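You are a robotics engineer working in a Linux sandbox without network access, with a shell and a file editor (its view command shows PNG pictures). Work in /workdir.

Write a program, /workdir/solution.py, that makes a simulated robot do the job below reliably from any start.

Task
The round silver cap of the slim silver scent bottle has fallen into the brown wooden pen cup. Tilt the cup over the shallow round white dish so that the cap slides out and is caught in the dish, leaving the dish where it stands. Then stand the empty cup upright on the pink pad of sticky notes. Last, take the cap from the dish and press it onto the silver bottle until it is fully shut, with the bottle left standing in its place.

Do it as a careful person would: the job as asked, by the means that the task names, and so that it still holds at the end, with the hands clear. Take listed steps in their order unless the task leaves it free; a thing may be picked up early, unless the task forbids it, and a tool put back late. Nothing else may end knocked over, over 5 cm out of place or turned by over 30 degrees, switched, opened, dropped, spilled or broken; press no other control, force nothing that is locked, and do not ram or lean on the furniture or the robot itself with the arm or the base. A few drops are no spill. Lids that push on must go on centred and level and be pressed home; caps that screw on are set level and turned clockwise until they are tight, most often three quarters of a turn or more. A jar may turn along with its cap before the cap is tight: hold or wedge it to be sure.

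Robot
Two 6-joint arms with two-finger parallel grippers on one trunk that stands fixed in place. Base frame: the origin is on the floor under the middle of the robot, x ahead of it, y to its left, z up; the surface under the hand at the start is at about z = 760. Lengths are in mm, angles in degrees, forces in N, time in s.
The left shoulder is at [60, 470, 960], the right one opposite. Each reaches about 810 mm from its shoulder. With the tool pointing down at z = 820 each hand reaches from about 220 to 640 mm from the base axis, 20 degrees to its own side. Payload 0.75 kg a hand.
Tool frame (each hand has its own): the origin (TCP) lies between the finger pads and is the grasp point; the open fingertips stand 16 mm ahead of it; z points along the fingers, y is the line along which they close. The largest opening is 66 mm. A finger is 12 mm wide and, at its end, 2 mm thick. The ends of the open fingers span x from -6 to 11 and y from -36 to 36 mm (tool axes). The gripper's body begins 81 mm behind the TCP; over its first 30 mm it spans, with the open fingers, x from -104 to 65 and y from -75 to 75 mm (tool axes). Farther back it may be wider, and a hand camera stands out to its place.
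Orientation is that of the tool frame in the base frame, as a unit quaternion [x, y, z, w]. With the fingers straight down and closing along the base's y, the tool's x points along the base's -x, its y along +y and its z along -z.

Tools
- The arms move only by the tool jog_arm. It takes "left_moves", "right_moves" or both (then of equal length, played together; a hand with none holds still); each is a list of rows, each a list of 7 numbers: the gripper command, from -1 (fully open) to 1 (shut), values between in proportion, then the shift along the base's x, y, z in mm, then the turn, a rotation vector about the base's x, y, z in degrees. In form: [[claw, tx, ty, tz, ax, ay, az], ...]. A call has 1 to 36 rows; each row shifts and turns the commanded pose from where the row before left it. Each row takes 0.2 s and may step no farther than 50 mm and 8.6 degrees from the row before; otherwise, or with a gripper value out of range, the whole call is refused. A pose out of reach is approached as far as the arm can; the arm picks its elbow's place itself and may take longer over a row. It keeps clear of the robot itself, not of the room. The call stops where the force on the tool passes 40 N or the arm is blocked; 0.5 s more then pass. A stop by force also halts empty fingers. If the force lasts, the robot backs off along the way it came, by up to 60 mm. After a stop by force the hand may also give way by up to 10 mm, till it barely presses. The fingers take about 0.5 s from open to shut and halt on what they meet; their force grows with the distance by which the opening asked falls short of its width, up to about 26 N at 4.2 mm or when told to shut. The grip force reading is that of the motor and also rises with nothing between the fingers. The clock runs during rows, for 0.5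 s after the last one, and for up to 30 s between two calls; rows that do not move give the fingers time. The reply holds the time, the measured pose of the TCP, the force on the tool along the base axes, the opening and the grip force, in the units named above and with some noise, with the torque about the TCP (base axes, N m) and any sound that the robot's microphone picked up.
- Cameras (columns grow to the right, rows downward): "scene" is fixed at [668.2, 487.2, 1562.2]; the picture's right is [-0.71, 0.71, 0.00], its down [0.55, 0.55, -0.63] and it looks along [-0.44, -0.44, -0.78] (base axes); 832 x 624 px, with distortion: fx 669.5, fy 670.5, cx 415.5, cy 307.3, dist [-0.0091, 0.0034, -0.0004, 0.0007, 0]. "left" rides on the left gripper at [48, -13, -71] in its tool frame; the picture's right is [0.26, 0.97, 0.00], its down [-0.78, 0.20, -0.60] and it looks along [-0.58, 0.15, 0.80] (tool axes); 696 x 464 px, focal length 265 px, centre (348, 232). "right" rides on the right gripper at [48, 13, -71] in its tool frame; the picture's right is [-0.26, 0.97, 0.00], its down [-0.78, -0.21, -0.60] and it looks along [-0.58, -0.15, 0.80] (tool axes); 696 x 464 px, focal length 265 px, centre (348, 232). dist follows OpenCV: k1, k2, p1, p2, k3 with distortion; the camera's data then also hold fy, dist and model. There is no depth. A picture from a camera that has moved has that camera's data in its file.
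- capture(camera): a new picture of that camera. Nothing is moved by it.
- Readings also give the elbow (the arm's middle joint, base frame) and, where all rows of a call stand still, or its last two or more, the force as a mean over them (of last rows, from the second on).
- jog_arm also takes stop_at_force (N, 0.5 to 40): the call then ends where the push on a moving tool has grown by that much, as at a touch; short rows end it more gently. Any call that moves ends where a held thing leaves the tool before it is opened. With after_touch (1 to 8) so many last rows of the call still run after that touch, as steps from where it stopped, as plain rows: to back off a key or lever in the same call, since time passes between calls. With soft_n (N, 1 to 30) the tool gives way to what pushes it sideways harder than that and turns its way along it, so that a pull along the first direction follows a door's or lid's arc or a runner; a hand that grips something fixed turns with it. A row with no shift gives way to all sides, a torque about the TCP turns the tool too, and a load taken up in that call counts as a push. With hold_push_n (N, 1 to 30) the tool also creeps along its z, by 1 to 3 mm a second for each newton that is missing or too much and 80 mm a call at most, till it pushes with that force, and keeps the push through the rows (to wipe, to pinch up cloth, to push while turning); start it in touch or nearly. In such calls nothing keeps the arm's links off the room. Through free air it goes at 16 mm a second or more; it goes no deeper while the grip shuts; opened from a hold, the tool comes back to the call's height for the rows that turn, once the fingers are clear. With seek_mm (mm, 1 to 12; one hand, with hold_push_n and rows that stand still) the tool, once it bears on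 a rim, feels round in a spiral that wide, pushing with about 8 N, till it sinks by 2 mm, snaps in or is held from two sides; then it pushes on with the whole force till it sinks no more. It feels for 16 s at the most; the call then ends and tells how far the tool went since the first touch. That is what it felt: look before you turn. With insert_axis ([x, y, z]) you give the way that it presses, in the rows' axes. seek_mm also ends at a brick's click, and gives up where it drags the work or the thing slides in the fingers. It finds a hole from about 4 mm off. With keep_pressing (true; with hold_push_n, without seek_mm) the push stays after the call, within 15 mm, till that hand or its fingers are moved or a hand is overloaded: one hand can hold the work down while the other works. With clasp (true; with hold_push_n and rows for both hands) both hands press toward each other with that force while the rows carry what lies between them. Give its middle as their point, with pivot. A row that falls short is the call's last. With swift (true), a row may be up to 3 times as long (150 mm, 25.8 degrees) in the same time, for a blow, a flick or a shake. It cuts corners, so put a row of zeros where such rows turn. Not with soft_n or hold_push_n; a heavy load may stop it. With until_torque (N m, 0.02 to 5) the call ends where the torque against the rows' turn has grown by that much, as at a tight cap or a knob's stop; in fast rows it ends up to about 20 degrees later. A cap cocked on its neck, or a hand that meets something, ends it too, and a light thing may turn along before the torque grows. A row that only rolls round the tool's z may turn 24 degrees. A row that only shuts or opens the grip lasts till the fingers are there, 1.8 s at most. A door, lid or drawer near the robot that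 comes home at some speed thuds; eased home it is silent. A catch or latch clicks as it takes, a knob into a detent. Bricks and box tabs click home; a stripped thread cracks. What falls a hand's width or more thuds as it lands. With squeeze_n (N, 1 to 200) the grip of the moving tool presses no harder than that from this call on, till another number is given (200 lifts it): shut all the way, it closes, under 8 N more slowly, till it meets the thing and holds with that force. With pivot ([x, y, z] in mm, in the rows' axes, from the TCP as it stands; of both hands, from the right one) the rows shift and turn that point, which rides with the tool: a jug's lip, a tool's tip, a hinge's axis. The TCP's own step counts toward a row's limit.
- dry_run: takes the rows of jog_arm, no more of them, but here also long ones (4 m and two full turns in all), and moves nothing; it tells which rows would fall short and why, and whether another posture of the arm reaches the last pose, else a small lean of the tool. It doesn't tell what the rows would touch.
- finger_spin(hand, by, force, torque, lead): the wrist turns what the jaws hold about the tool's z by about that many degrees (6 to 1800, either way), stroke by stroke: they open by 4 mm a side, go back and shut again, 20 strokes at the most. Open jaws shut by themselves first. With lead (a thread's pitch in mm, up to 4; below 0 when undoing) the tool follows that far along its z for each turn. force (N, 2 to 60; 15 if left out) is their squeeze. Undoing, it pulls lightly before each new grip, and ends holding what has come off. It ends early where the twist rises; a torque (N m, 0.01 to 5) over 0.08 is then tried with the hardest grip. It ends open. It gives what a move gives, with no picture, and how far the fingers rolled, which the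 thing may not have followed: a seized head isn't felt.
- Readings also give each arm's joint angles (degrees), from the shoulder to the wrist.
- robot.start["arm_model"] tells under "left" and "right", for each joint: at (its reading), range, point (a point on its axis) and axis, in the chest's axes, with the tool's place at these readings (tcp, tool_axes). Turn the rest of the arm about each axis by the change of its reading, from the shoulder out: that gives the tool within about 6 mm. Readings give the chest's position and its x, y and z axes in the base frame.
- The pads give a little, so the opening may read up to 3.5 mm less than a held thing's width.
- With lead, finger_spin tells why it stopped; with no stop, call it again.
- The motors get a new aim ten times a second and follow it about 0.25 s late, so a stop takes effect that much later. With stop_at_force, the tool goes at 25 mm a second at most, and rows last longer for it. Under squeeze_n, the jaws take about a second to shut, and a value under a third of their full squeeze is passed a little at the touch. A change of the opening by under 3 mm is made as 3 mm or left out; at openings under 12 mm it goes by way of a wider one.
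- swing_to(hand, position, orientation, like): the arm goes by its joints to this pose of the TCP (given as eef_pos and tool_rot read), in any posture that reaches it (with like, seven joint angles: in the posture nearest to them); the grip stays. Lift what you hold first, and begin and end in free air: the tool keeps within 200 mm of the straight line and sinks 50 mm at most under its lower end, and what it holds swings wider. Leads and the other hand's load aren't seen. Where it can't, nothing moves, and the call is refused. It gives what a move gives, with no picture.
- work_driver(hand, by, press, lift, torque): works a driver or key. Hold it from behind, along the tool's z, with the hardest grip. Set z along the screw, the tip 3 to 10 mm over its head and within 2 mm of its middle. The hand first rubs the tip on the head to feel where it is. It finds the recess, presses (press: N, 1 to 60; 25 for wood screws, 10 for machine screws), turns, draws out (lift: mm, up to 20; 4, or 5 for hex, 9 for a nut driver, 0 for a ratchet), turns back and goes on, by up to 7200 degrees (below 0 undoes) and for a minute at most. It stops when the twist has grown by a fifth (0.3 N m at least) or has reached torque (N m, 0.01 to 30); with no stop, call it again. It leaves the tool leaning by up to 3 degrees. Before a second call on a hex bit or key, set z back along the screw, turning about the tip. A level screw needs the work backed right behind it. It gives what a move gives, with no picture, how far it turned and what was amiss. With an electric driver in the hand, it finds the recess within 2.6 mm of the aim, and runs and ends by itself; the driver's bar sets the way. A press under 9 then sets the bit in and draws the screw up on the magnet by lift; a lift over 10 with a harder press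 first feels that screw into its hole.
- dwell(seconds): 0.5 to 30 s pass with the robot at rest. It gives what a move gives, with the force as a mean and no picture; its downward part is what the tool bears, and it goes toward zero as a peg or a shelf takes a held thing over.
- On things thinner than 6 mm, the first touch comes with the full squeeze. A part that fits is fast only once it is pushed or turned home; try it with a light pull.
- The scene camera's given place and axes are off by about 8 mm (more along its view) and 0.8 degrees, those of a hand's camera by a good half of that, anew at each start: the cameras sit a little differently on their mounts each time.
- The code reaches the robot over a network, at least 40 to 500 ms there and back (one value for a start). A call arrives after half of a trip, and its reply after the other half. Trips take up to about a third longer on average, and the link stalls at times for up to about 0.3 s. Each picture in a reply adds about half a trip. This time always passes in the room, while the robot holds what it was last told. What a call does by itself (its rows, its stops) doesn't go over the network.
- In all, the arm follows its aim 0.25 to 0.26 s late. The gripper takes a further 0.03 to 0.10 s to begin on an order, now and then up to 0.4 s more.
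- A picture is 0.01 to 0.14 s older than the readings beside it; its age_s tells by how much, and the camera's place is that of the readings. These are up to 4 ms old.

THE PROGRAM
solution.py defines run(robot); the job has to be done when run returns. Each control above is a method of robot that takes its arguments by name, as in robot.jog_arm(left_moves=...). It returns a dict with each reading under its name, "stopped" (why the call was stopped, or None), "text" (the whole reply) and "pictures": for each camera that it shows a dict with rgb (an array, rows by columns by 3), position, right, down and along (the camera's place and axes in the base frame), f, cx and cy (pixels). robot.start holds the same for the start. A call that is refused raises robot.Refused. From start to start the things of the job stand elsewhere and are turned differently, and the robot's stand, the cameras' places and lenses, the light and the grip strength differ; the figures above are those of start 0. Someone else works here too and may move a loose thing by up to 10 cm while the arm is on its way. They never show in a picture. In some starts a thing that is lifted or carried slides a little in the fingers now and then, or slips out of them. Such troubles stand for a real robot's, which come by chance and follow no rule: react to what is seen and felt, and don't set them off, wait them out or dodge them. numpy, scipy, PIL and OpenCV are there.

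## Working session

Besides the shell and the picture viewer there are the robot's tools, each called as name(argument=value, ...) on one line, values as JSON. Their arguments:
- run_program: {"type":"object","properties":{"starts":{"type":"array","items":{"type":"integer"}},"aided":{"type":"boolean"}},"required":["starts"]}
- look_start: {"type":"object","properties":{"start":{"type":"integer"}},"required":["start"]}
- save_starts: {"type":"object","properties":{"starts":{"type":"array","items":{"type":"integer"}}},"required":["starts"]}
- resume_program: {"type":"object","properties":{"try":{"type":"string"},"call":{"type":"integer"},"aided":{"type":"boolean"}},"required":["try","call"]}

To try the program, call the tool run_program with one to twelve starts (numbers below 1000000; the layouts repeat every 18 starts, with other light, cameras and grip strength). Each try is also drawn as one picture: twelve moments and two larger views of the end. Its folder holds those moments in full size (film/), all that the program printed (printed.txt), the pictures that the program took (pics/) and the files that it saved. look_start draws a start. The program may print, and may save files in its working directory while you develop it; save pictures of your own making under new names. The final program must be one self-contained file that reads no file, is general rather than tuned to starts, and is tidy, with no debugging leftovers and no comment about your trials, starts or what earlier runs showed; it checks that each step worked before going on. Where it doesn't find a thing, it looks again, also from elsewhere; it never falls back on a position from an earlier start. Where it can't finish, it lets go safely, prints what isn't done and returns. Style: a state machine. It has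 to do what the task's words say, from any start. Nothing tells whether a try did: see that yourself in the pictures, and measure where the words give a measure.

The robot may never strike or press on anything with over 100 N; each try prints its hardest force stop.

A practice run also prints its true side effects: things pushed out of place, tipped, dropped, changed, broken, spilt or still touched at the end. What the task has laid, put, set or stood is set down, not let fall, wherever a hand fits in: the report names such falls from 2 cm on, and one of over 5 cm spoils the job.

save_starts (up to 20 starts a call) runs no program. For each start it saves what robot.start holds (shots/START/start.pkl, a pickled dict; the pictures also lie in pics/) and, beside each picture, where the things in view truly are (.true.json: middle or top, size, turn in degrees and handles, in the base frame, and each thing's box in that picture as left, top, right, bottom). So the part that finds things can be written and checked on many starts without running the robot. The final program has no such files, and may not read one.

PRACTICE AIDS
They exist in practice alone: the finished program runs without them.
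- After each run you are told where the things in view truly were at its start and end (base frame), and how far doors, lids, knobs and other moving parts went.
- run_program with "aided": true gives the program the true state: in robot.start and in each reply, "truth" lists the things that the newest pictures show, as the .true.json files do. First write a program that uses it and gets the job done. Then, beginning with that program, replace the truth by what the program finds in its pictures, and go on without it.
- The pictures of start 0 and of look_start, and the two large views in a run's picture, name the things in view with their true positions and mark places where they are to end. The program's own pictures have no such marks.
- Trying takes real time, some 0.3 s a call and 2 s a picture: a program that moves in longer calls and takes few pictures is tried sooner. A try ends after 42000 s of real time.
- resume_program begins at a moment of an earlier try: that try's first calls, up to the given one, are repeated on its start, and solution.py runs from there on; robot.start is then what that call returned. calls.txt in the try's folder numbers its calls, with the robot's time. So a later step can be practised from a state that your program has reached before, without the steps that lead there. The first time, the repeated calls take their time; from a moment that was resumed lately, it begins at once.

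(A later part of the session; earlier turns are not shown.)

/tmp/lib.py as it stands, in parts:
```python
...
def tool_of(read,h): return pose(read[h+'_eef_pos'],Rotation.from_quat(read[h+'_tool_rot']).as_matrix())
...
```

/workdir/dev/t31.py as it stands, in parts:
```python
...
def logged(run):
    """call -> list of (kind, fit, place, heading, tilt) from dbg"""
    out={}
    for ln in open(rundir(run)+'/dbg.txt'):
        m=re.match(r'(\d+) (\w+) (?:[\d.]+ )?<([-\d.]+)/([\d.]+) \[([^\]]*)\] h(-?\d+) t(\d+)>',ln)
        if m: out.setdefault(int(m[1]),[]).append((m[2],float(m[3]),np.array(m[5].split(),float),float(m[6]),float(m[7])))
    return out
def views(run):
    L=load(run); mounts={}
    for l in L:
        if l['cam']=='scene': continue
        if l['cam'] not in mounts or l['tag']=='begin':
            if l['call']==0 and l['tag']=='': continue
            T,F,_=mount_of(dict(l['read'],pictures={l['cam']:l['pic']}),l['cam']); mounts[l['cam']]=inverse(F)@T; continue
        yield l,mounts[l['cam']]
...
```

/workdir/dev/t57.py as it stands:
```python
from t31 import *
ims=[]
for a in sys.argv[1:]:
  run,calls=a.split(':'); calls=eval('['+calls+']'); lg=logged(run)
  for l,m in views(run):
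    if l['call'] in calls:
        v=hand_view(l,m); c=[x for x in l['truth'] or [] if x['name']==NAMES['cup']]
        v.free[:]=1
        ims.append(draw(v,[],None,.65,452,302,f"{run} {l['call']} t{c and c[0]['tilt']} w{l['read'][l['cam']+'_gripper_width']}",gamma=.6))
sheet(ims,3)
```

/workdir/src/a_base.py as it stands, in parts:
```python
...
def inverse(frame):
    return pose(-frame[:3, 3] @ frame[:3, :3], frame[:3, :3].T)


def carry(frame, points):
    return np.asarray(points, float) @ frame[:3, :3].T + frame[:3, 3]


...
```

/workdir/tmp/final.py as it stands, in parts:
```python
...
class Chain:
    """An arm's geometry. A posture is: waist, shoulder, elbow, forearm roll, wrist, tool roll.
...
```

```bash
cd /workdir; cut -c1-260 runs/044_start41/dbg.txt | sed -n 1,200p
```

```text
-- begin 0 0.0
1 mount 1.33 [-2.1 -3.   4.3] | 
3 mount 1.38 [ 4.   5.8 -2.8] | 
-- survey 4 8.8
5 moved [] | cup [479.0, 24.0, 812.0] t0 dish [406.0, -117.0, 772.0] t0 pad [458.0, 144.0, 765.0] t0 bottle [514.0, -184.0, 819.0] t0 cap [479.0, 24.0, 787.0] t0
5 find cup <1.18/1.00 [502.8  38.2 758.4] h-162 t1> <0.42/1.00 [513.4  42.5 759.2] h-18 t0> | 
5 find dish <0.97/1.00 [ 430.  -102.1  757.9] h-51 t0> <0.62/1.00 [448.9 -92.9 759.1] h-105 t0> | 
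5 find pad <0.83/1.00 [483.3 155.8 759.4] h-137 t0> <0.40/1.00 [472.9 168.  760.2] h26 t0> | 
5 find bottle <0.68/1.00 [ 537.9 -169.7  757.8] h-165 t1> <0.37/1.00 [498.2 -78.6 760.1] h-40 t0> | 
-- reach_cup 5 8.8
5 plan left [ 41.  44.  95. -30. -20.  22.] spare 9 pitch 31  | 
10 moved [] | cup [479.0, 24.0, 812.0] t0 dish [406.0, -117.0, 772.0] t0 pad [458.0, 144.0, 765.0] t0 bottle [514.0, -184.0, 819.0] t0 cap [479.0, 24.0, 787.0] t0
-- take_cup 10 21.7
11 cup <1.22/0.74 [459.    8.6 764.1] h168 t3> [-43.7 -29.6   4.1] [-0.5 -2.7 -4.5] | cup [479.0, 24.0, 812.0] t0
15 cup <1.16/1.00 [462.6   8.  765.4] h171 t3> [ 3.6 -0.6  1.3] [ 0.1 -0.3 -0.3] | cup [479.0, 24.0, 812.0] t0
17 cup <1.00/1.00 [464.8   9.2 764.3] h173 t4> [ 2.2  1.2 -1. ] [-0.1 -0.6  2.6] | cup [479.0, 24.0, 812.0] t0
19 cup <1.25/0.75 [466.5  10.9 764.8] h178 t3> [1.7 1.7 0.5] [ 0.4  0.3 -1.3] | cup [479.0, 24.0, 812.0] t0
23 load <1.19/0.56 [467.8  12.5 776.2] h-176 t3> [ 0.3  0.4 -0.7] [ 0.4  0.1 -0. ] 57.00 | cup [481.0, 25.0, 825.0] t1
-- reach_dish 23 37.7
23 plan left [ 57.  57.  71. 154.  47.   9.] spare 4 pitch -6  | 
27 load <1.32/0.49 [ 302.  -206.1  857. ] h45 t50> [-8.2  0.4 -0.5] [-0.2 -5.  -0.3] 55.40 | cup [345.0, -174.0, 898.0] t54
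-- reach_dish 27 47.2
-- put_cup_down 27 47.2
27 plan left [ 39.  47.  87. -90. -31.  63.] spare 1 pitch 36 heading=-78 lean=0 | 
   [REFUSED swing_to it found no way there; nothing moved [ 57.3  37.6   0.   86.9  47.4  -3.  -25.5] ]
   [REFUSED swing_to it found no way there; nothing moved [ 56.1  36.5   0.   89.   35.   -5.3 -17.4] ]
   [REFUSED swing_to it found no way there; nothing moved [54.8 35.4  0.  91.1 22.7 -7.6 -9.4] ]
32 load <1.29/0.47 [377.7  35.3 806.5] h59 t2> [ 1.1 -0.2  0.3] [-0.1 -0.1  0. ] 55.40 | cup [399.0, 45.0, 859.0] t3
33 moved [] | cup [399.0, 45.0, 859.0] t3 dish [406.0, -117.0, 772.0] t0 pad [458.0, 144.0, 765.0] t0 bottle [514.0, -184.0, 819.0] t0 cap [409.0, 41.0, 834.0] t3
34 load <1.29/0.47 [377.7  35.4 806.4] h59 t2> [ 0.2  0.  -0. ] [-0.1 -0.  -0.1] 55.40 | cup [399.0, 45.0, 859.0] t3
38 load <1.33/0.48 [466.7  10.7 781.7] h-133 t0> [-1.  -0.3 -0.4] [ 0.  -0.   0.2] 55.40 | cup [487.0, 19.0, 837.0] t1
41 load <1.21/0.48 [466.5  10.6 771.1] h99 t0> [-0.1  0.1  0.4] [ 0.1 -0.   0.1] 55.40 | cup [487.0, 20.0, 826.0] t2
42 down [-0.4 -0.9 -1.6] [-10.6, 9.4, 8.3] | cup [487.0, 19.0, 813.0] t2 pad [458.0, 144.0, 765.0] t0 cap [409.0, 41.0, 834.0] t3
-- reach_cup 44 84.3
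44 plan right [ 54.  49.  85.  55. -18. -44.] spare 12 pitch 31  | 
52 moved [] | cup [486.0, 18.0, 812.0] t0 dish [406.0, -117.0, 772.0] t0 pad [458.0, 144.0, 765.0] t0 bottle [514.0, -184.0, 819.0] t0 cap [409.0, 41.0, 834.0] t3
-- take_cup 52 103.3
53 cup <1.24/0.89 [499.   -7.5 762.3] h-67 t4> [ 14.7 -31.2   2.3] [ 4.1  1.8 -0. ] | cup [486.0, 18.0, 812.0] t0
56 cup <1.16/1.00 [501.8  -1.9 767.1] h-71 t5> [2.8 5.6 4.7] [ 0.7  0.  -1.4] | cup [486.0, 18.0, 812.0] t0
59 cup <1.04/0.94 [503.2   4.7 766.2] h-71 t5> [ 1.4  6.5 -0.9] [ -0.3   1.3 -14.1] | cup [490.0, 22.0, 812.0] t0
62 cup <0.43/0.90 [506.9   2.  765.2] h-82 t6> [ 3.6 -2.7 -0.9] [  0.1   0.8 -19.1] | cup [507.0, 28.0, 812.0] t0
Setback in take_cup: the cup is not where it was.
-- recover 62 116.8
-- survey 67 129.6
68 moved [] | cup [507.0, 28.0, 812.0] t0 dish [406.0, -117.0, 772.0] t0 pad [458.0, 144.0, 765.0] t0 bottle [514.0, -184.0, 819.0] t0 cap [409.0, 41.0, 834.0] t3
68 find cup <1.15/1.00 [530.8   9.1 757.7] h-165 t1> <0.36/1.00 [516.   -1.3 758.9] h128 t1> | 
-- reach_cup 68 129.6
68 plan right [ 42.  52.  71.  55.  16. -66.] spare 3 pitch 41  | 
72 moved [] | cup [507.0, 28.0, 812.0] t0 dish [406.0, -117.0, 772.0] t0 pad [458.0, 144.0, 765.0] t0 bottle [514.0, -184.0, 819.0] t0 cap [513.0, 18.0, 787.0] t0
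-- take_cup 72 143.7
73 cup <1.19/1.00 [527.2   9.7 767.6] h-55 t5> [-3.6  0.6  7.6] [ 3.5  2.9 -7.9] | cup [507.0, 28.0, 812.0] t0
75 cup <1.18/0.98 [521.8  11.4 766.6] h-57 t5> [-5.4  1.7 -1. ] [0.5 0.  1.1] | cup [507.0, 28.0, 812.0] t0
78 cup <1.10/0.96 [519.7  14.7 767.3] h-57 t5> [-2.2  3.3  0.7] [ 0.1  0.2 -1.1] | cup [507.0, 28.0, 812.0] t0
85 cup <1.15/0.80 [522.3  18.5 768.8] h-61 t6> [2.7 3.8 1.5] [ 0.4  0.3 -5. ] | cup [512.0, 29.0, 812.0] t0
89 load <1.23/0.53 [520.6  14.3 781.6] h-52 t3> [-1.2 -1.7 -0.6] [ 3.  -0.1  0.1] 56.00 | cup [512.0, 25.0, 826.0] t3
-- reach_dish 89 165.3
89 plan right [ 32.  40. 116. 141.  87.   6.] spare 4 pitch -16  | 
91 load <0.98/1.00 [379.5  -1.  880.5] h-112 t66> [-23.2   0.2  31.5] [-24.5 -45.3 -53.6] 59.20 | cup [346.0, -31.0, 897.0] t65
-- put_cup_down 91 173.7
91 plan right [55. 41. 73.  2. 65. 72.] spare 1 pitch 88 heading=-18 lean=0 | 
93 load <1.07/0.74 [ 277.1 -103.9  795.9] h134 t1> [-0.1  0.5  0.3] [-0.   0.1  0. ] 58.90 | cup [281.0, -106.0, 844.0] t5
94 moved [] | cup [281.0, -106.0, 844.0] t5 dish [406.0, -117.0, 772.0] t0 pad [458.0, 144.0, 765.0] t0 bottle [514.0, -184.0, 819.0] t0 cap [275.0, -116.0, 819.0] t5
95 load <1.06/0.74 [ 277.1 -103.9  795.9] h133 t1> [0. 0. 0.] [ 0.   0.  -0.1] 58.90 | cup [281.0, -106.0, 844.0] t5
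99 load <1.14/0.73 [342.2 -39.5 783.2] h-161 t0> [-0.4  0.2 -1.2] [-0.  -0.3  0.1] 58.90 | cup [345.0, -41.0, 831.0] t5
102 load <1.17/0.74 [339.2 -39.6 770.6] h-111 t0> [ 0.6 -0.4  0.7] [0.2 0.1 0. ] 58.90 | cup [342.0, -42.0, 818.0] t5
   [call 103 jog_arm stopped in row 5 (right hand): the force on the tool changed by as much as was asked; the commanded pose now lies on the row's line, as far along as the tool got [] ]
104 down [-1.7  1.   4.5] [5.0, 6.1, 8.3] | cup [341.0, -41.0, 814.0] t2 pad [458.0, 144.0, 765.0] t0 cap [275.0, -116.0, 819.0] t5
-- reach_cup 106 206.9
106 plan right [  41.   38.  105.   88.   46. -133.] spare 7 pitch 35  | 
110 find cup <0.95/1.00 [358.5 -52.3 758.2] h-170 t1> <0.56/1.00 [365.1 -48.8 759.8] h-149 t0> | 
110 moved ['cup'] | cup [341.0, -43.0, 812.0] t0 dish [406.0, -117.0, 772.0] t0 pad [458.0, 144.0, 765.0] t0 bottle [514.0, -184.0, 819.0] t0 cap [334.0, -52.0, 787.0] t0
-- reach_cup 110 219.7
110 plan right [  39.   38.  101.   75.   45. -123.] spare 3 pitch 41  | 
113 moved [] | cup [341.0, -43.0, 812.0] t0 dish [406.0, -117.0, 772.0] t0 pad [458.0, 144.0, 765.0] t0 bottle [514.0, -184.0, 819.0] t0 cap [334.0, -52.0, 787.0] t0
-- take_cup 113 224.1
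114 cup <1.01/1.00 [365.1 -42.3 773. ] h-50 t3> [ 6.7 10.  13. ] [ 2.5  2.4 -8. ] | cup [341.0, -43.0, 812.0] t0
117 cup <0.80/0.99 [359.9 -42.5 767.9] h-55 t5> [-5.3 -0.2 -5.1] [ 2.  -0.5 17.3] | cup [341.0, -43.0, 812.0] t0
121 cup <0.82/1.00 [355.7 -39.9 772.6] h-43 t4> [-4.1  2.6  4.7] [ -1.7   1.6 -16.7] | cup [341.0, -43.0, 812.0] t0
124 cup <0.41/0.59 [354.  -37.8 774.7] h-59 t6> [-1.7  2.1  2.1] [ 1.9 -0.4  0.9] | cup [341.0, -21.0, 812.0] t0
Setback in take_cup: the cup is not where it was.
-- recover 124 239.7
-- survey 127 250.1
128 moved [] | cup [341.0, -21.0, 812.0] t0 dish [406.0, -117.0, 772.0] t0 pad [458.0, 144.0, 765.0] t0 bottle [514.0, -184.0, 819.0] t0 cap [330.0, -24.0, 787.0] t0
128 find cup <1.08/1.00 [356.  -17.6 757.4] h-162 t1> <0.27/1.00 [340.5 -46.5 759.9] h138 t1> | 
-- reach_cup 128 250.1
128 plan right [  48.   36.  110.  123.   29. -145.] spare 8 pitch 35  | 
131 moved [] | cup [341.0, -21.0, 812.0] t0 dish [406.0, -117.0, 772.0] t0 pad [458.0, 144.0, 765.0] t0 bottle [514.0, -184.0, 819.0] t0 cap [330.0, -24.0, 787.0] t0
-- take_cup 131 260.0
132 cup <1.26/1.00 [364.2 -33.9 764.5] h-36 t4> [  8.2 -16.3   4.5] [ 1.9  3.  -7.6] | cup [341.0, -21.0, 812.0] t0
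135 cup <1.23/1.00 [361.2 -34.  764.1] h-41 t4> [-3.  -0.  -0.4] [ 0.6  0.2 -0.3] | cup [341.0, -21.0, 812.0] t0
137 cup <1.18/0.96 [357.9 -32.9 764.3] h-35 t4> [-3.3  1.   0.1] [-0.5  0.2 -0.9] | cup [341.0, -21.0, 812.0] t0
139 cup <1.08/0.78 [354.5 -31.9 764.5] h-31 t4> [-3.4  1.1  0.2] [-0.3  0.1 -0.7] | cup [341.0, -21.0, 812.0] t0
145 load <1.13/0.72 [355.7 -35.6 781.7] h-29 t4> [ 1.6 -0.4 -0.8] [-0.6  0.6 -0.2] 57.00 | cup [343.0, -24.0, 830.0] t0
-- reach_dish 145 276.5
145 plan right [ 32.  38. 118. 138.  82.   5.] spare 4 pitch -9  | 
147 load <1.17/0.67 [328.1 -39.9 863.3] h-45 t49> [-0.2  0.3 -0.1] [ 0.7 -0.9 -0. ] 57.00 | cup [338.0, -52.0, 894.0] t45
148 moved [] | cup [338.0, -52.0, 894.0] t45 dish [406.0, -117.0, 772.0] t0 pad [458.0, 144.0, 765.0] t0 bottle [514.0, -184.0, 819.0] t0 cap [325.0, -47.0, 875.0] t80
-- pour 148 281.2
151 tilt 90 | cup [352.0, -47.0, 847.0] t86 cap [325.0, -47.0, 875.0] t80 dish [406.0, -117.0, 772.0] t0
156 tilt 130 | cup [401.0, -58.0, 872.0] t128 cap [325.0, -47.0, 875.0] t80 dish [406.0, -117.0, 772.0] t0
160 tilt 153 | cup [396.0, -81.0, 909.0] t152 cap [379.0, -118.0, 786.0] t108 dish [406.0, -117.0, 772.0] t0
162 load <1.18/0.69 [326.7 -44.2 888.6] h-40 t49> [-0.5 -0.3 -0.3] [-0.   0.4 -0.2] 57.00 | cup [340.0, -55.0, 917.0] t45
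-- check_dish 162 330.3
164 moved [] | cup [292.0, -472.0, 1087.0] t42 dish [406.0, -117.0, 772.0] t0 pad [458.0, 144.0, 765.0] t0 bottle [514.0, -184.0, 819.0] t0 cap [379.0, -118.0, 786.0] t108
164 glitter 0.98 | cap [379.0, -118.0, 786.0] t108 dish [406.0, -117.0, 772.0] t0
-- reach_pad 164 336.9
-- put_cup_down 164 336.9
164 plan right [ 49.  34. 115. -41. -28.  25.] spare 1 pitch 35 heading=71 lean=0 | 
168 load <1.27/0.53 [266.2 -42.  803.2] h-120 t3> [-10.7   0.3  -2.8] [ 0.9 -2.5  0.3] 54.40 | cup [250.0, -35.0, 847.0] t4
-- put_cup_down 168 345.4
168 plan right [ 56.  34. 116.  -2. -22.   2.] spare 1 pitch 37 heading=56 lean=0 | 
170 load <1.21/0.53 [ 396.2 -110.2  798.6] h52 t3> [-0.  -1.2 -0.9] [ 0.1  2.7 -0. ] 54.40 | cup [386.0, -96.0, 843.0] t7
171 moved [] | cup [386.0, -96.0, 843.0] t7 dish [406.0, -117.0, 772.0] t0 pad [458.0, 144.0, 765.0] t0 bottle [514.0, -184.0, 819.0] t0 cap [398.0, -125.0, 781.0] t92
172 load <1.19/0.53 [ 396.9 -110.7  798.6] h55 t3> [ 0.  -0.9 -0. ] [ 0.2  0.1 -0.1] 54.40 | cup [387.0, -96.0, 843.0] t7
177 load <1.28/0.54 [353.1 -30.7 783.2] h-25 t0> [ 0.1  1.2 -0.9] [-0.2  0.3  0.2] 54.40 | cup [338.0, -17.0, 828.0] t5
180 load <1.17/0.54 [353.4 -31.3 769.5] h27 t1> [0.2 0.4 0.9] [ 0.3 -0.   0.2] 54.40 | cup [339.0, -18.0, 815.0] t5
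181 down [2.7 3.3 8.2] [-7.5, -10.2, 15.9] | cup [341.0, -16.0, 814.0] t4 pad [458.0, 144.0, 765.0] t0 cap [398.0, -125.0, 780.0] t90
-- reach_cup 183 374.5
183 plan left [ 55.  39. 108. -21. -26.  13.] spare 12 pitch 31  | 
191 moved [] | cup [343.0, -19.0, 812.0] t0 dish [406.0, -117.0, 772.0] t0 pad [458.0, 144.0, 765.0] t0 bottle [514.0, -184.0, 819.0] t0 cap [398.0, -125.0, 780.0] t90
-- take_cup 191 392.2
192 cup <1.26/0.72 [320.9 -31.  764.8] h156 t2> [-42.2 -15.    4.8] [-1.1 -2.2  4.1] | cup [343.0, -19.0, 812.0] t0
195 cup <1.20/1.00 [326.7 -32.5 766.9] h161 t3> [ 5.8 -1.6  2.1] [ 0.  -0.8 -0.6] | cup [343.0, -19.0, 812.0] t0
198 cup <0.99/1.00 [328.6 -31.4 765.5] h163 t3> [ 1.9  1.1 -1.4] [ 0.  -0.1  1. ] | cup [343.0, -19.0, 812.0] t0
201 cup <1.25/0.71 [330.3 -30.1 765. ] h166 t4> [ 1.7  1.3 -0.4] [ 0.1 -0.2  0.6] | cup [343.0, -19.0, 812.0] t0
205 load <1.29/0.56 [330.6 -30.9 781.1] h168 t3> [ 0.2  0.5 -0.3] [0.5 0.1 0.3] 57.00 | cup [343.0, -20.0, 828.0] t0
-- reach_pad 205 409.4
205 plan left [ 42.  31. 122.   0. -32.  -0.] spare 11 pitch 31 heading=-42 lean=0 | 
207 load <0.81/1.00 [393.5  64.3 813.1] h137 t58> [-24.5  -1.8  36. ] [ 32.5 -52.7  52.7] 59.50 | cup [372.0, 105.0, 836.0] t56
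-- put_cup_down 207 414.8
207 plan left [ 60.  47.  62.   1.  69. -75.] spare 1 pitch 88 heading=-134 lean=0 | 
211 load <1.03/0.65 [309.1  79.4 801.1] h54 t3> [-1.2  1.8 -2.8] [-1.4 -1.4 -0.2] 58.60 | cup [309.0, 87.0, 854.0] t7
212 moved [] | cup [309.0, 87.0, 854.0] t7 dish [406.0, -117.0, 772.0] t0 pad [458.0, 144.0, 765.0] t0 bottle [514.0, -184.0, 819.0] t0 cap [398.0, -125.0, 780.0] t90
213 load <1.04/0.65 [308.8  79.2 801.1] h53 t3> [-0.3 -0.1  0.1] [ 0.  -0.2 -0. ] 58.60 | cup [309.0, 87.0, 854.0] t7
216 load <0.99/0.67 [338.8  -0.2 781.5] h18 t1> [-1.9 -0.  -0.1] [ 0.2 -1.2 -0.1] 58.60 | cup [339.0, 7.0, 834.0] t4
219 load <1.00/0.65 [339.7   0.8 769.2] h-166 t0> [ 0.1 -0.8  0.2] [ 0.1  0.  -0.1] 58.60 | cup [339.0, 8.0, 821.0] t3
220 down [-0.3 -1.4  0.4] [-2.3, 1.8, 7.0] | cup [340.0, 6.0, 814.0] t2 pad [458.0, 144.0, 765.0] t0 cap [398.0, -125.0, 780.0] t90
Setback in put_cup_down: the left arm cannot make a straight move.
-- recover 221 441.6
-- survey 224 453.2
225 moved [] | cup [289.0, 463.0, 1054.0] t15 dish [406.0, -117.0, 772.0] t0 pad [458.0, 144.0, 765.0] t0 bottle [514.0, -184.0, 819.0] t0 cap [398.0, -125.0, 780.0] t90
225 find cup | 
225 plan left [53. 26. 73. -0. 71. -0.] spare 127 pitch 80  | 
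227 find cup <0.26/0.99 [372.4  21.8 760.7] h10 t3> <0.22/1.00 [ 488.7 -114.   759.7] h-0 t0> | 
227 plan left [ 39.  -4. 114.  -0.  59.   0.] spare 114 pitch 80  | 
229 find cup | 
229 plan left [ 15. -23. 133.  -0.  60.  -0.] spare 107 pitch 80  | 
231 find cup <0.22/1.00 [373.8 392.9 760.7] h-116 t1> <0.18/1.00 [379.8 422.9 762.9] h-91 t1> | 
-- reach_cup 231 496.3
231 plan left [-6. 39. 96. 66. 38. 22.] spare 3 pitch 47  | 
234 moved [] | cup [564.0, 418.0, 840.0] t27 dish [406.0, -117.0, 772.0] t0 pad [458.0, 144.0, 765.0] t0 bottle [514.0, -184.0, 819.0] t0 cap [398.0, -125.0, 780.0] t90
-- take_cup 234 513.9
235 cup <0.48/1.00 [577.9 415.5 801.9] h90 t91> [-17.8  45.5  10.2] [ -3.9 -12.3  -1.3] | cup [564.0, 418.0, 840.0] t27
Setback in take_cup: the cup is not where it was.
-- recover 235 513.9
-- survey 238 525.8
239 moved [] | cup [290.0, 464.0, 1045.0] t19 dish [406.0, -117.0, 772.0] t0 pad [458.0, 144.0, 765.0] t0 bottle [514.0, -184.0, 819.0] t0 cap [398.0, -125.0, 780.0] t90
239 find cup | 
239 plan right [ 44.   3. 106.   0.  61.   0.] spare 117 pitch 80  | 
241 find cup | 
241 plan right [56. 38. 53.  0. 79.  0.] spare 131 pitch 80  | 
243 find cup <0.21/1.00 [732.7 691.5 758.4] h-108 t1> | 
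243 plan left [ 15. -23. 133.  -0.  60.  -0.] spare 107 pitch 80  | 
246 find cup | 
-- reach_cup 246 574.5
Setback in reach_cup: the cup has not been found.
-- recover 246 574.5
-- survey 249 591.5
250 moved [] | cup [291.0, 463.0, 1033.0] t18 dish [406.0, -117.0, 772.0] t0 pad [458.0, 144.0, 765.0] t0 bottle [514.0, -184.0, 819.0] t0 cap [398.0, -125.0, 780.0] t90
250 find cup | 
250 plan right [ 44.   3. 106.   0.  61.   0.] spare 117 pitch 80  | 
252 find cup | 
252 plan right [56. 38. 53.  0. 79.  0.] spare 131 pitch 80  | 
254 find cup | 
254 plan left [ 15. -23. 133.  -0.  60.  -0.] spare 107 pitch 80  | 
257 find cup <0.39/0.87 [354.4 357.1 755.4] h47 t1> <0.25/1.00 [360.8 391.9 761.1] h-58 t1> | 
-- reach_cup 257 639.4
257 plan left [ 12.  46.  78. -37.  70.  -9.] spare 2 pitch 54  | 
260 moved [] | cup [521.0, 470.0, 832.0] t25 dish [406.0, -117.0, 772.0] t0 pad [458.0, 144.0, 765.0] t0 bottle [514.0, -184.0, 819.0] t0 cap [398.0, -125.0, 780.0] t90
-- take_cup 260 657.2
261 cup <0.39/1.00 [518.7 510.2 784.7] h-48 t85> [-1.6 -7.5 -2.3] [ 6.7 -8.3  0.2] | cup [521.0, 470.0, 832.0] t25
Setback in take_cup: the cup is not where it was.
-- recover 261 657.2
-- survey 264 671.3
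265 moved [] | cup [293.0, 464.0, 1049.0] t20 dish [406.0, -117.0, 772.0] t0 pad [458.0, 144.0, 765.0] t0 bottle [514.0, -184.0, 819.0] t0 cap [398.0, -125.0, 780.0] t90
265 find cup | 
265 plan right [ 44.   3. 106.   0.  61.   0.] spare 117 pitch 80  | 
267 find cup | 
267 plan right [56. 38. 53.  0. 79.  0.] spare 131 pitch 80  | 
269 find cup <0.18/1.00 [729.6 685.9 761.6] h-44 t1> | 
269 plan left [ 15. -23. 133.  -0.  60.  -0.] spare 107 pitch 80  | 
272 find cup <0.19/1.00 [515.1 390.1 755.1] h-61 t1> <0.16/1.00 [384.5 421.3 760.7] h-51 t0> | 
-- reach_cup 272 720.0
272 plan left [ -7.  36. 102.  69.  37.  18.] spare 5 pitch 48  | 
275 moved [] | cup [537.0, 415.0, 844.0] t28 dish [406.0, -117.0, 772.0] t0 pad [458.0, 144.0, 765.0] t0 bottle [514.0, -184.0, 819.0] t0 cap [398.0, -125.0, 780.0] t90
-- take_cup 275 736.6
276 cup <0.44/0.94 [573.8 417.8 797.2] h92 t88> [ 5.2 45.3  4.6] [ -1.7 -15.    0.2] | cup [537.0, 415.0, 844.0] t28
Setback in take_cup: the cup is not where it was.
-- recover 276 736.6
-- survey 279 748.1
```

```bash
cd /workdir/dev; cat t31.py | head -40; python3 t57.py 044_start41:53,56,59,62,114,117,121,124,139; sed -n 52,64p ../runs/044_start41/calls.txt | cut -c1-250; ls ../runs/044_start41
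```

```text
from lib import *
import re
def logged(run):
    """call -> list of (kind, fit, place, heading, tilt) from dbg"""
    out={}
    for ln in open(rundir(run)+'/dbg.txt'):
        m=re.match(r'(\d+) (\w+) (?:[\d.]+ )?<([-\d.]+)/([\d.]+) \[([^\]]*)\] h(-?\d+) t(\d+)>',ln)
        if m: out.setdefault(int(m[1]),[]).append((m[2],float(m[3]),np.array(m[5].split(),float),float(m[6]),float(m[7])))
    return out
def views(run):
    L=load(run); mounts={}
    for l in L:
        if l['cam']=='scene': continue
        if l['cam'] not in mounts or l['tag']=='begin':
            if l['call']==0 and l['tag']=='': continue
            T,F,_=mount_of(dict(l['read'],pictures={l['cam']:l['pic']}),l['cam']); mounts[l['cam']]=inverse(F)@T; continue
        yield l,mounts[l['cam']]
if __name__=='__main__':
    ims=[]
    for run,calls in (('36_2',(68,94,141,196,201,236,242)),('36_6',None),('36_0',None),('36_8',None)):
        lg=logged(run); k=0
        for l,m in views(run):
            e=[x for x in lg.get(l['call'],[]) if x[0] in('cap','load')]
            if not e or (calls and l['call'] not in calls): continue
            if not calls and l['tag'] not in('take_cap',): continue
            k+=1
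            if not calls and k not in(1,4,5): continue
            v=hand_view(l,m); _,fit,p,h,t=e[0]; f=pose(p,aim(h,t-90)); f=refine([v],CAP,f,Prior(f,1,1),(1.5,1.5))
            c=carry(f,CAP.middle); z=v.depths(c)/265*8
            ims.append(draw(v,[(CAP,f)],c,z,400,400,f"{run} {l['call']} {v.agreement(CAP,f)[0]:.2f}"))
    sheet(ims,4)
52 103.6 s capture
53 104.2 s capture
54 108.4 s jog_arm
55 109.5 s jog_arm
56 109.8 s capture
57 111.8 s jog_arm
58 113.0 s jog_arm
59 113.3 s capture
60 115.8 s jog_arm
61 116.8 s jog_arm
62 117.1 s capture
63 118.8 s jog_arm
64 121.3 s jog_arm
calls.txt
dbg.txt
film
film.png
log.pks
pics
printed.txt
solution.pyTraceback (most recent call last):
  File "/workdir/dev/t57.py", line 4, in <module>
    run,calls=a.split(':'); calls=eval('['+calls+']'); lg=logged(run)
                                                          ~~~~~~^^^^^
  File "/workdir/dev/t31.py", line 6, in logged
    for ln in open(rundir(run)+'/dbg.txt'):
                   ~~~~~~^^^^^
  File "/workdir/dev/lib.py", line 8, in rundir
    r,_,s=str(run).partition('_'); return glob.glob(f'/workdir/runs/{int(r):03d}_'+(f'start{s}' if s else '*'))[0]
                                          ~~~~~~~~~~~~~~~~~~~~~~~~~~~~~~~~~~~~~~~~~~~~~~~~~~~~~~~~~~~~~~~~~~~~~^^^
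IndexError: list index out of range
```

View /workdir/tmp/m.png

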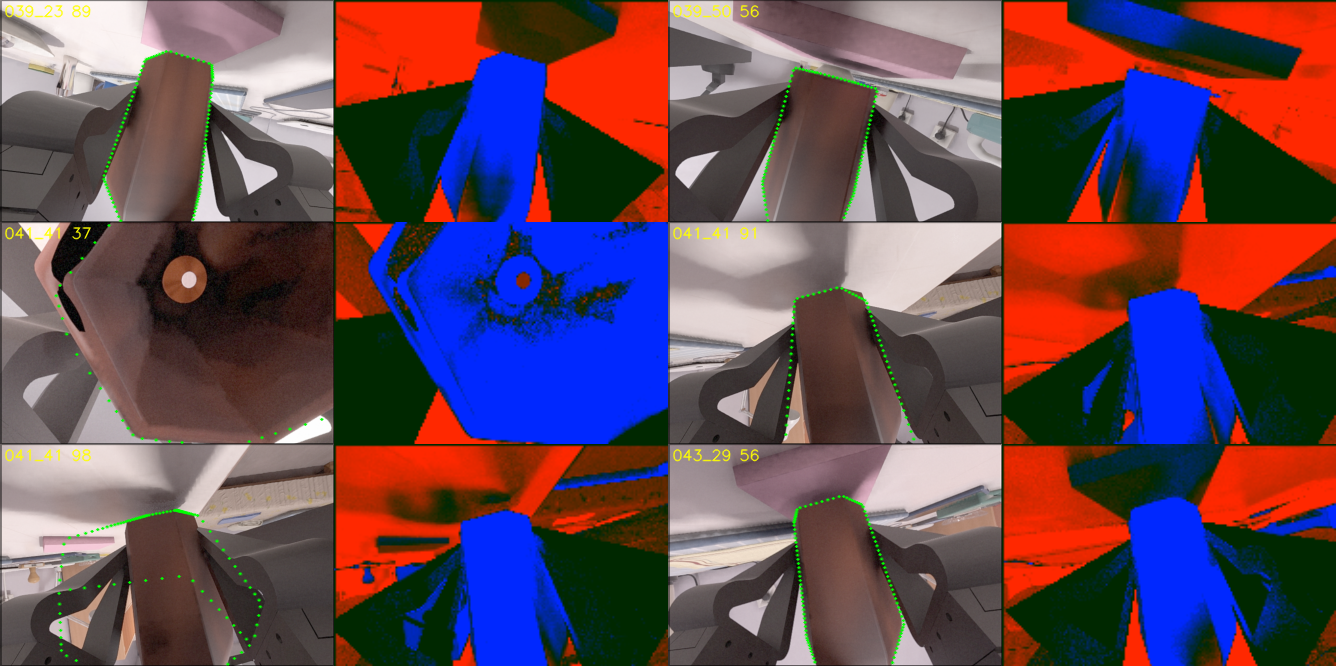

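```bash
cd /workdir/dev; cat lib.py; python3 t57.py 44_41:53,56,59,62,114,117,121,124,139
```

```text
import sys,glob,pickle,json,types,time,os
import numpy as np, cv2
np.set_printoptions(suppress=True,linewidth=200,precision=2)
def source(): return ''.join(open(f).read() for f in sorted(glob.glob('/workdir/src/[a-z]_*.py')))
S=types.ModuleType('S'); exec(compile(source(),'src','exec'),S.__dict__); S.note=lambda *a:None
globals().update({k:v for k,v in S.__dict__.items() if not k.startswith('__')})
def rundir(run):
    r,_,s=str(run).partition('_'); return glob.glob(f'/workdir/runs/{int(r):03d}_'+(f'start{s}' if s else '*'))[0]
from spy import Spy,read_log
def load(run):
    d=rundir(run)
    return read_log(d+'/log.pks') if os.path.exists(d+'/log.pks') else pickle.load(open(d+'/log.pkl','rb'))
def shot(s):
    d=pickle.load(open(f'/workdir/shots/{s}/start.pkl','rb'))
    return d,{t['name']:t for c in('left','right','scene') for t in json.load(open(f'/workdir/shots/{s}/pics/000_{c}.true.json'))['things']}
S_NAMES=S.NAMES if hasattr(S,'NAMES') else None
NAMES=dict(cup='wooden pen cup',dish='trinket dish',pad='sticky notes',bottle='silver scent bottle',cap='silver bottle cap')
def tpose(t): return pose([*t['centre'][:2],t['foot_top_z'][0]],about_z(t['yaw']))
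def draw(view,items,at=None,z=3,w=400,h=400,text='',gamma=1):
    im=np.clip(255*(view.image[:,:,::-1]/255)**gamma,0,255).astype(np.uint8); im[view.free==0]//=2
    c=view.pixels(np.array(at,float)) if at is not None else np.array(im.shape[1::-1])/2
    o=np.array([w/2,h/2])-c*z; im=cv2.warpAffine(im,np.c_[np.eye(2)*z,o],(w,h),flags=cv2.INTER_CUBIC)
    for k,(sh,f) in enumerate(items):
        _,u,_=view.outline(sh,f)
        for a in u[view.shows(u)]: cv2.circle(im,tuple(((a*z+o)*16).astype(int)),14,[(0,255,0),(0,0,255),(255,128,0),(0,255,255)][k%4],-1,cv2.LINE_AA,4)
    cv2.putText(im,text,(4,16),0,.5,(0,255,255),1,cv2.LINE_AA); return im
def sheet(ims,cols,path='/workdir/tmp/m.png'):
    ims=list(ims)
    while len(ims)%cols: ims.append(np.zeros_like(ims[0]))
    cv2.imwrite(path,np.vstack([np.hstack(ims[i:i+cols]) for i in range(0,len(ims),cols)]))
def tool_of(read,h): return pose(read[h+'_eef_pos'],Rotation.from_quat(read[h+'_tool_rot']).as_matrix())
def mount_of(start,h):
    v=View(start['pictures'][h]); T=tool_of(start,h); F=Fingers(start[h+'_gripper_width'])
    pr=Prior(T,5,.5); best=None
    for c in sweep(v,F,[shifted(T,d*unit(T[:3,3]-v.eye)) for d in(-10,-6,-3,0,3,6,10)],35,3):
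        c=refine([v],F,c,pr); a=v.agreement(F,c)[0]
        if best is None or a>best[0]: best=(a,c)
    return T,best[1],best[0]
def hand_view(l,corr):
    h=l['cam']; T=tool_of(l['read'],h); v=View(l['pic']); v.camera=T@corr@inverse(T)@v.camera
    for w in Fingers(l['read'][h+'_gripper_width']).wedges: v.hide(carry(T,w))
    return v
```

View /workdir/tmp/m.png

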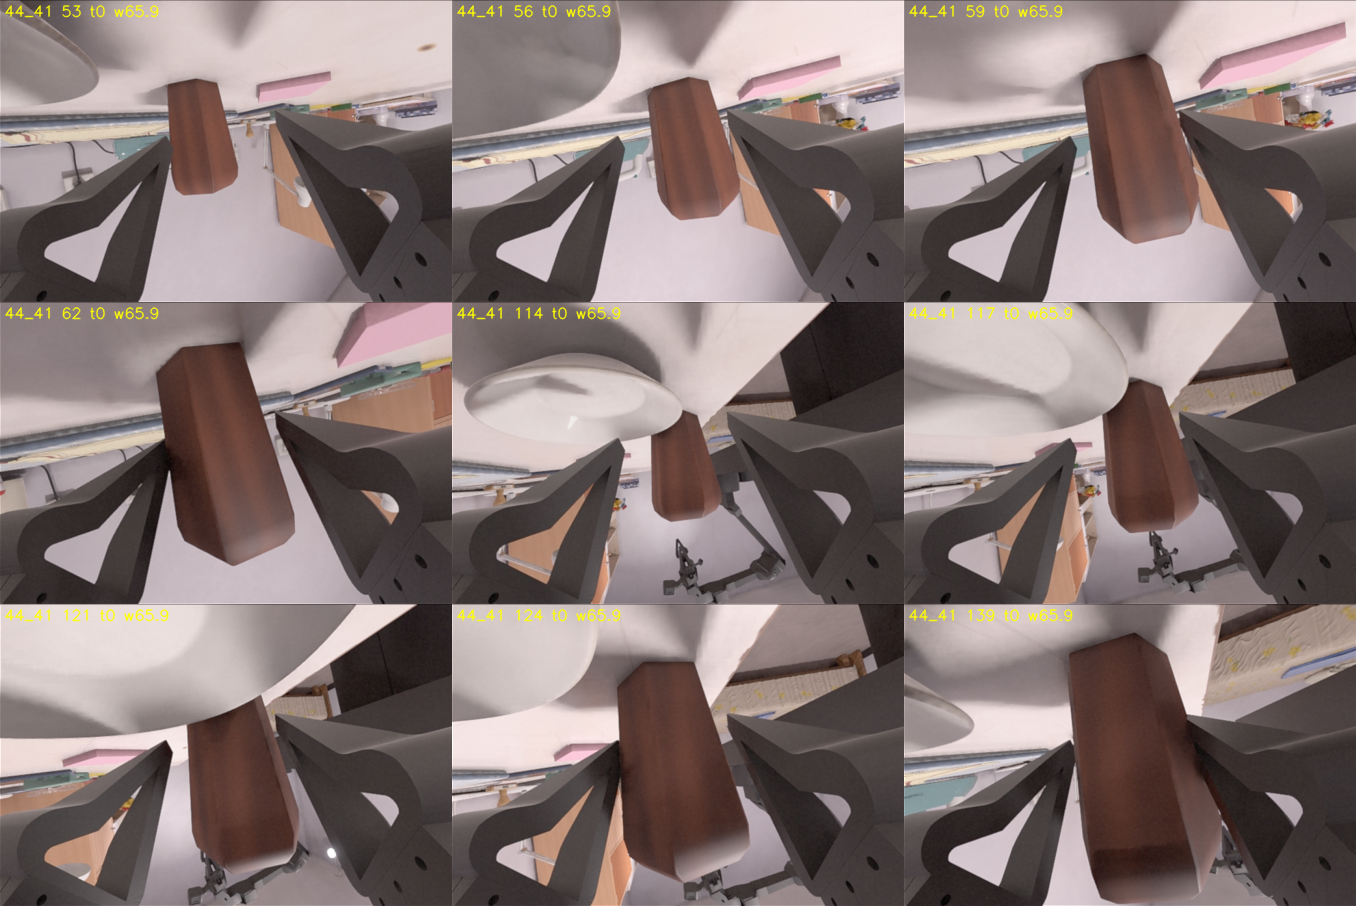

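```bash
cd /workdir/dev; cat spy.py | head -60; cat > t80.py <<'E'
from t31 import *
run='44_41'; lg=logged(run)
A=Chain('right')
for l,m in views(run):
    if l['call'] in (53,56,59,62,114,117,121,124,132,135,137,139):
        T=tool_of(l['read'],l['cam']); k,fit,p,hd,t=lg[l['call']][0]
        print(l['call'],l['read']['right_joint angles'],'cup foot in tool',carry(inverse(T),p+UP*40).round(1),l['read']['right_force'])
E
python3 t80.py
```

```text
"""Wraps the robot so that every call and picture is logged (development only)."""
import pickle,numpy as np,cv2,os
class Spy:
    def __init__(s,robot):
        s._r=robot; s.start=robot.start; s.Refused=robot.Refused; s.truth={}; s.tag=''; s.last=robot.start; s.n=0; s.calls=0; s.f=open('log.pks','wb'); s.note(robot.start)
        if 'left_eef_pos' in s.start:
            for c,p in s.start.get('pictures',{}).items(): s.dump(c,p,s.start)
    def note(s,r):
        for t in r.get('truth') or []: s.truth[t['name']]=t
    def dump(s,c,p,r):
        q=dict(p); q['rgb']=cv2.imencode('.png',np.asarray(p['rgb']),[cv2.IMWRITE_PNG_COMPRESSION,1])[1]
        pickle.dump(dict(tag=s.tag,cam=c,pic=q,truth=r.get('truth'),call=s.calls,read={k:v for k,v in s.last.items() if k not in('pictures','truth','text')}),s.f); s.f.flush(); s.n+=1
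    def __getattr__(s,name):
        def f(**kw):
            try: r=getattr(s._r,name)(**kw)
            except s.Refused as e:
                print('   [REFUSED',name,e,np.round(kw.get('like',0),1),']'); raise
            s.note(r); s.calls+=1
            if name=='capture': s.dump(kw['camera'],r['pictures'][kw['camera']],r)
            elif 'left_eef_pos' in r: s.last=r
            snd=[l for l in r['text'].split('\n') if any(w in l.lower() for w in('sound','heard','click','thud','microph'))]
            if snd or r.get('stopped'): print('   [call',s.calls,name,r.get('stopped'),snd,']')
            return r
        return f
def read_log(path):
    out=[]
    with open(path,'rb') as f:
        while True:
            try: l=pickle.load(f)
            except Exception: break
            l['pic']['rgb']=cv2.imdecode(l['pic']['rgb'],1); out.append(l)
    return out
53 [57.9, 35.1, 0.0, 109.4, 41.9, -28.3, -27.4] cup foot in tool [-25.3 -32.1  87.5] [-6.6, -12.1, 8.1]
56 [50.5, 38.9, 0.0, 105.4, 23.6, -25.6, -10.4] cup foot in tool [-26.9   6.4  57.5] [-1.6, -2.1, 7.5]
59 [50.5, 43.4, 0.0, 96.0, 30.7, -22.8, -16.9] cup foot in tool [-8.7  7.6 31.3] [2.4, 2.1, 4.9]
62 [54.6, 49.5, 0.0, 82.0, 75.7, -27.4, -51.0] cup foot in tool [ 2.4 -0.   6.8] [-9.0, -13.0, 7.6]
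114 [27.2, 31.4, 0.0, 109.3, 68.8, 51.4, -127.9] cup foot in tool [-60.8 -10.9  80.8] [-10.7, -5.0, 4.6]
117 [32.6, 32.8, 0.0, 109.5, 81.2, 46.4, -127.2] cup foot in tool [-26.6   6.5  54.1] [-1.5, 0.9, 3.4]
121 [33.8, 42.1, 0.0, 93.4, 68.4, 58.8, -124.9] cup foot in tool [-21.3   4.2  26.4] [-14.0, -7.8, 3.6]
124 [40.2, 36.4, 0.0, 102.9, 82.7, 42.6, -121.4] cup foot in tool [-1.1  4.1  4.8] [11.1, 9.1, -10.0]
132 [39.3, 26.1, 0.0, 128.3, 121.2, 36.4, -151.7] cup foot in tool [-42.  -10.5  72.6] [3.9, -0.1, 4.5]
135 [43.1, 28.3, 0.0, 125.8, 134.7, 35.1, -154.1] cup foot in tool [-23.7   4.8  53.1] [-7.5, -6.3, 7.3]
137 [45.5, 31.7, 0.0, 120.5, 136.1, 33.9, -153.0] cup foot in tool [-11.4   5.1  27.2] [-7.5, -9.9, 6.4]
139 [48.0, 33.6, 0.0, 114.9, 136.4, 29.2, -149.8] cup foot in tool [3.4 6.7 4.3] [-8.2, -10.2, 5.8]
```

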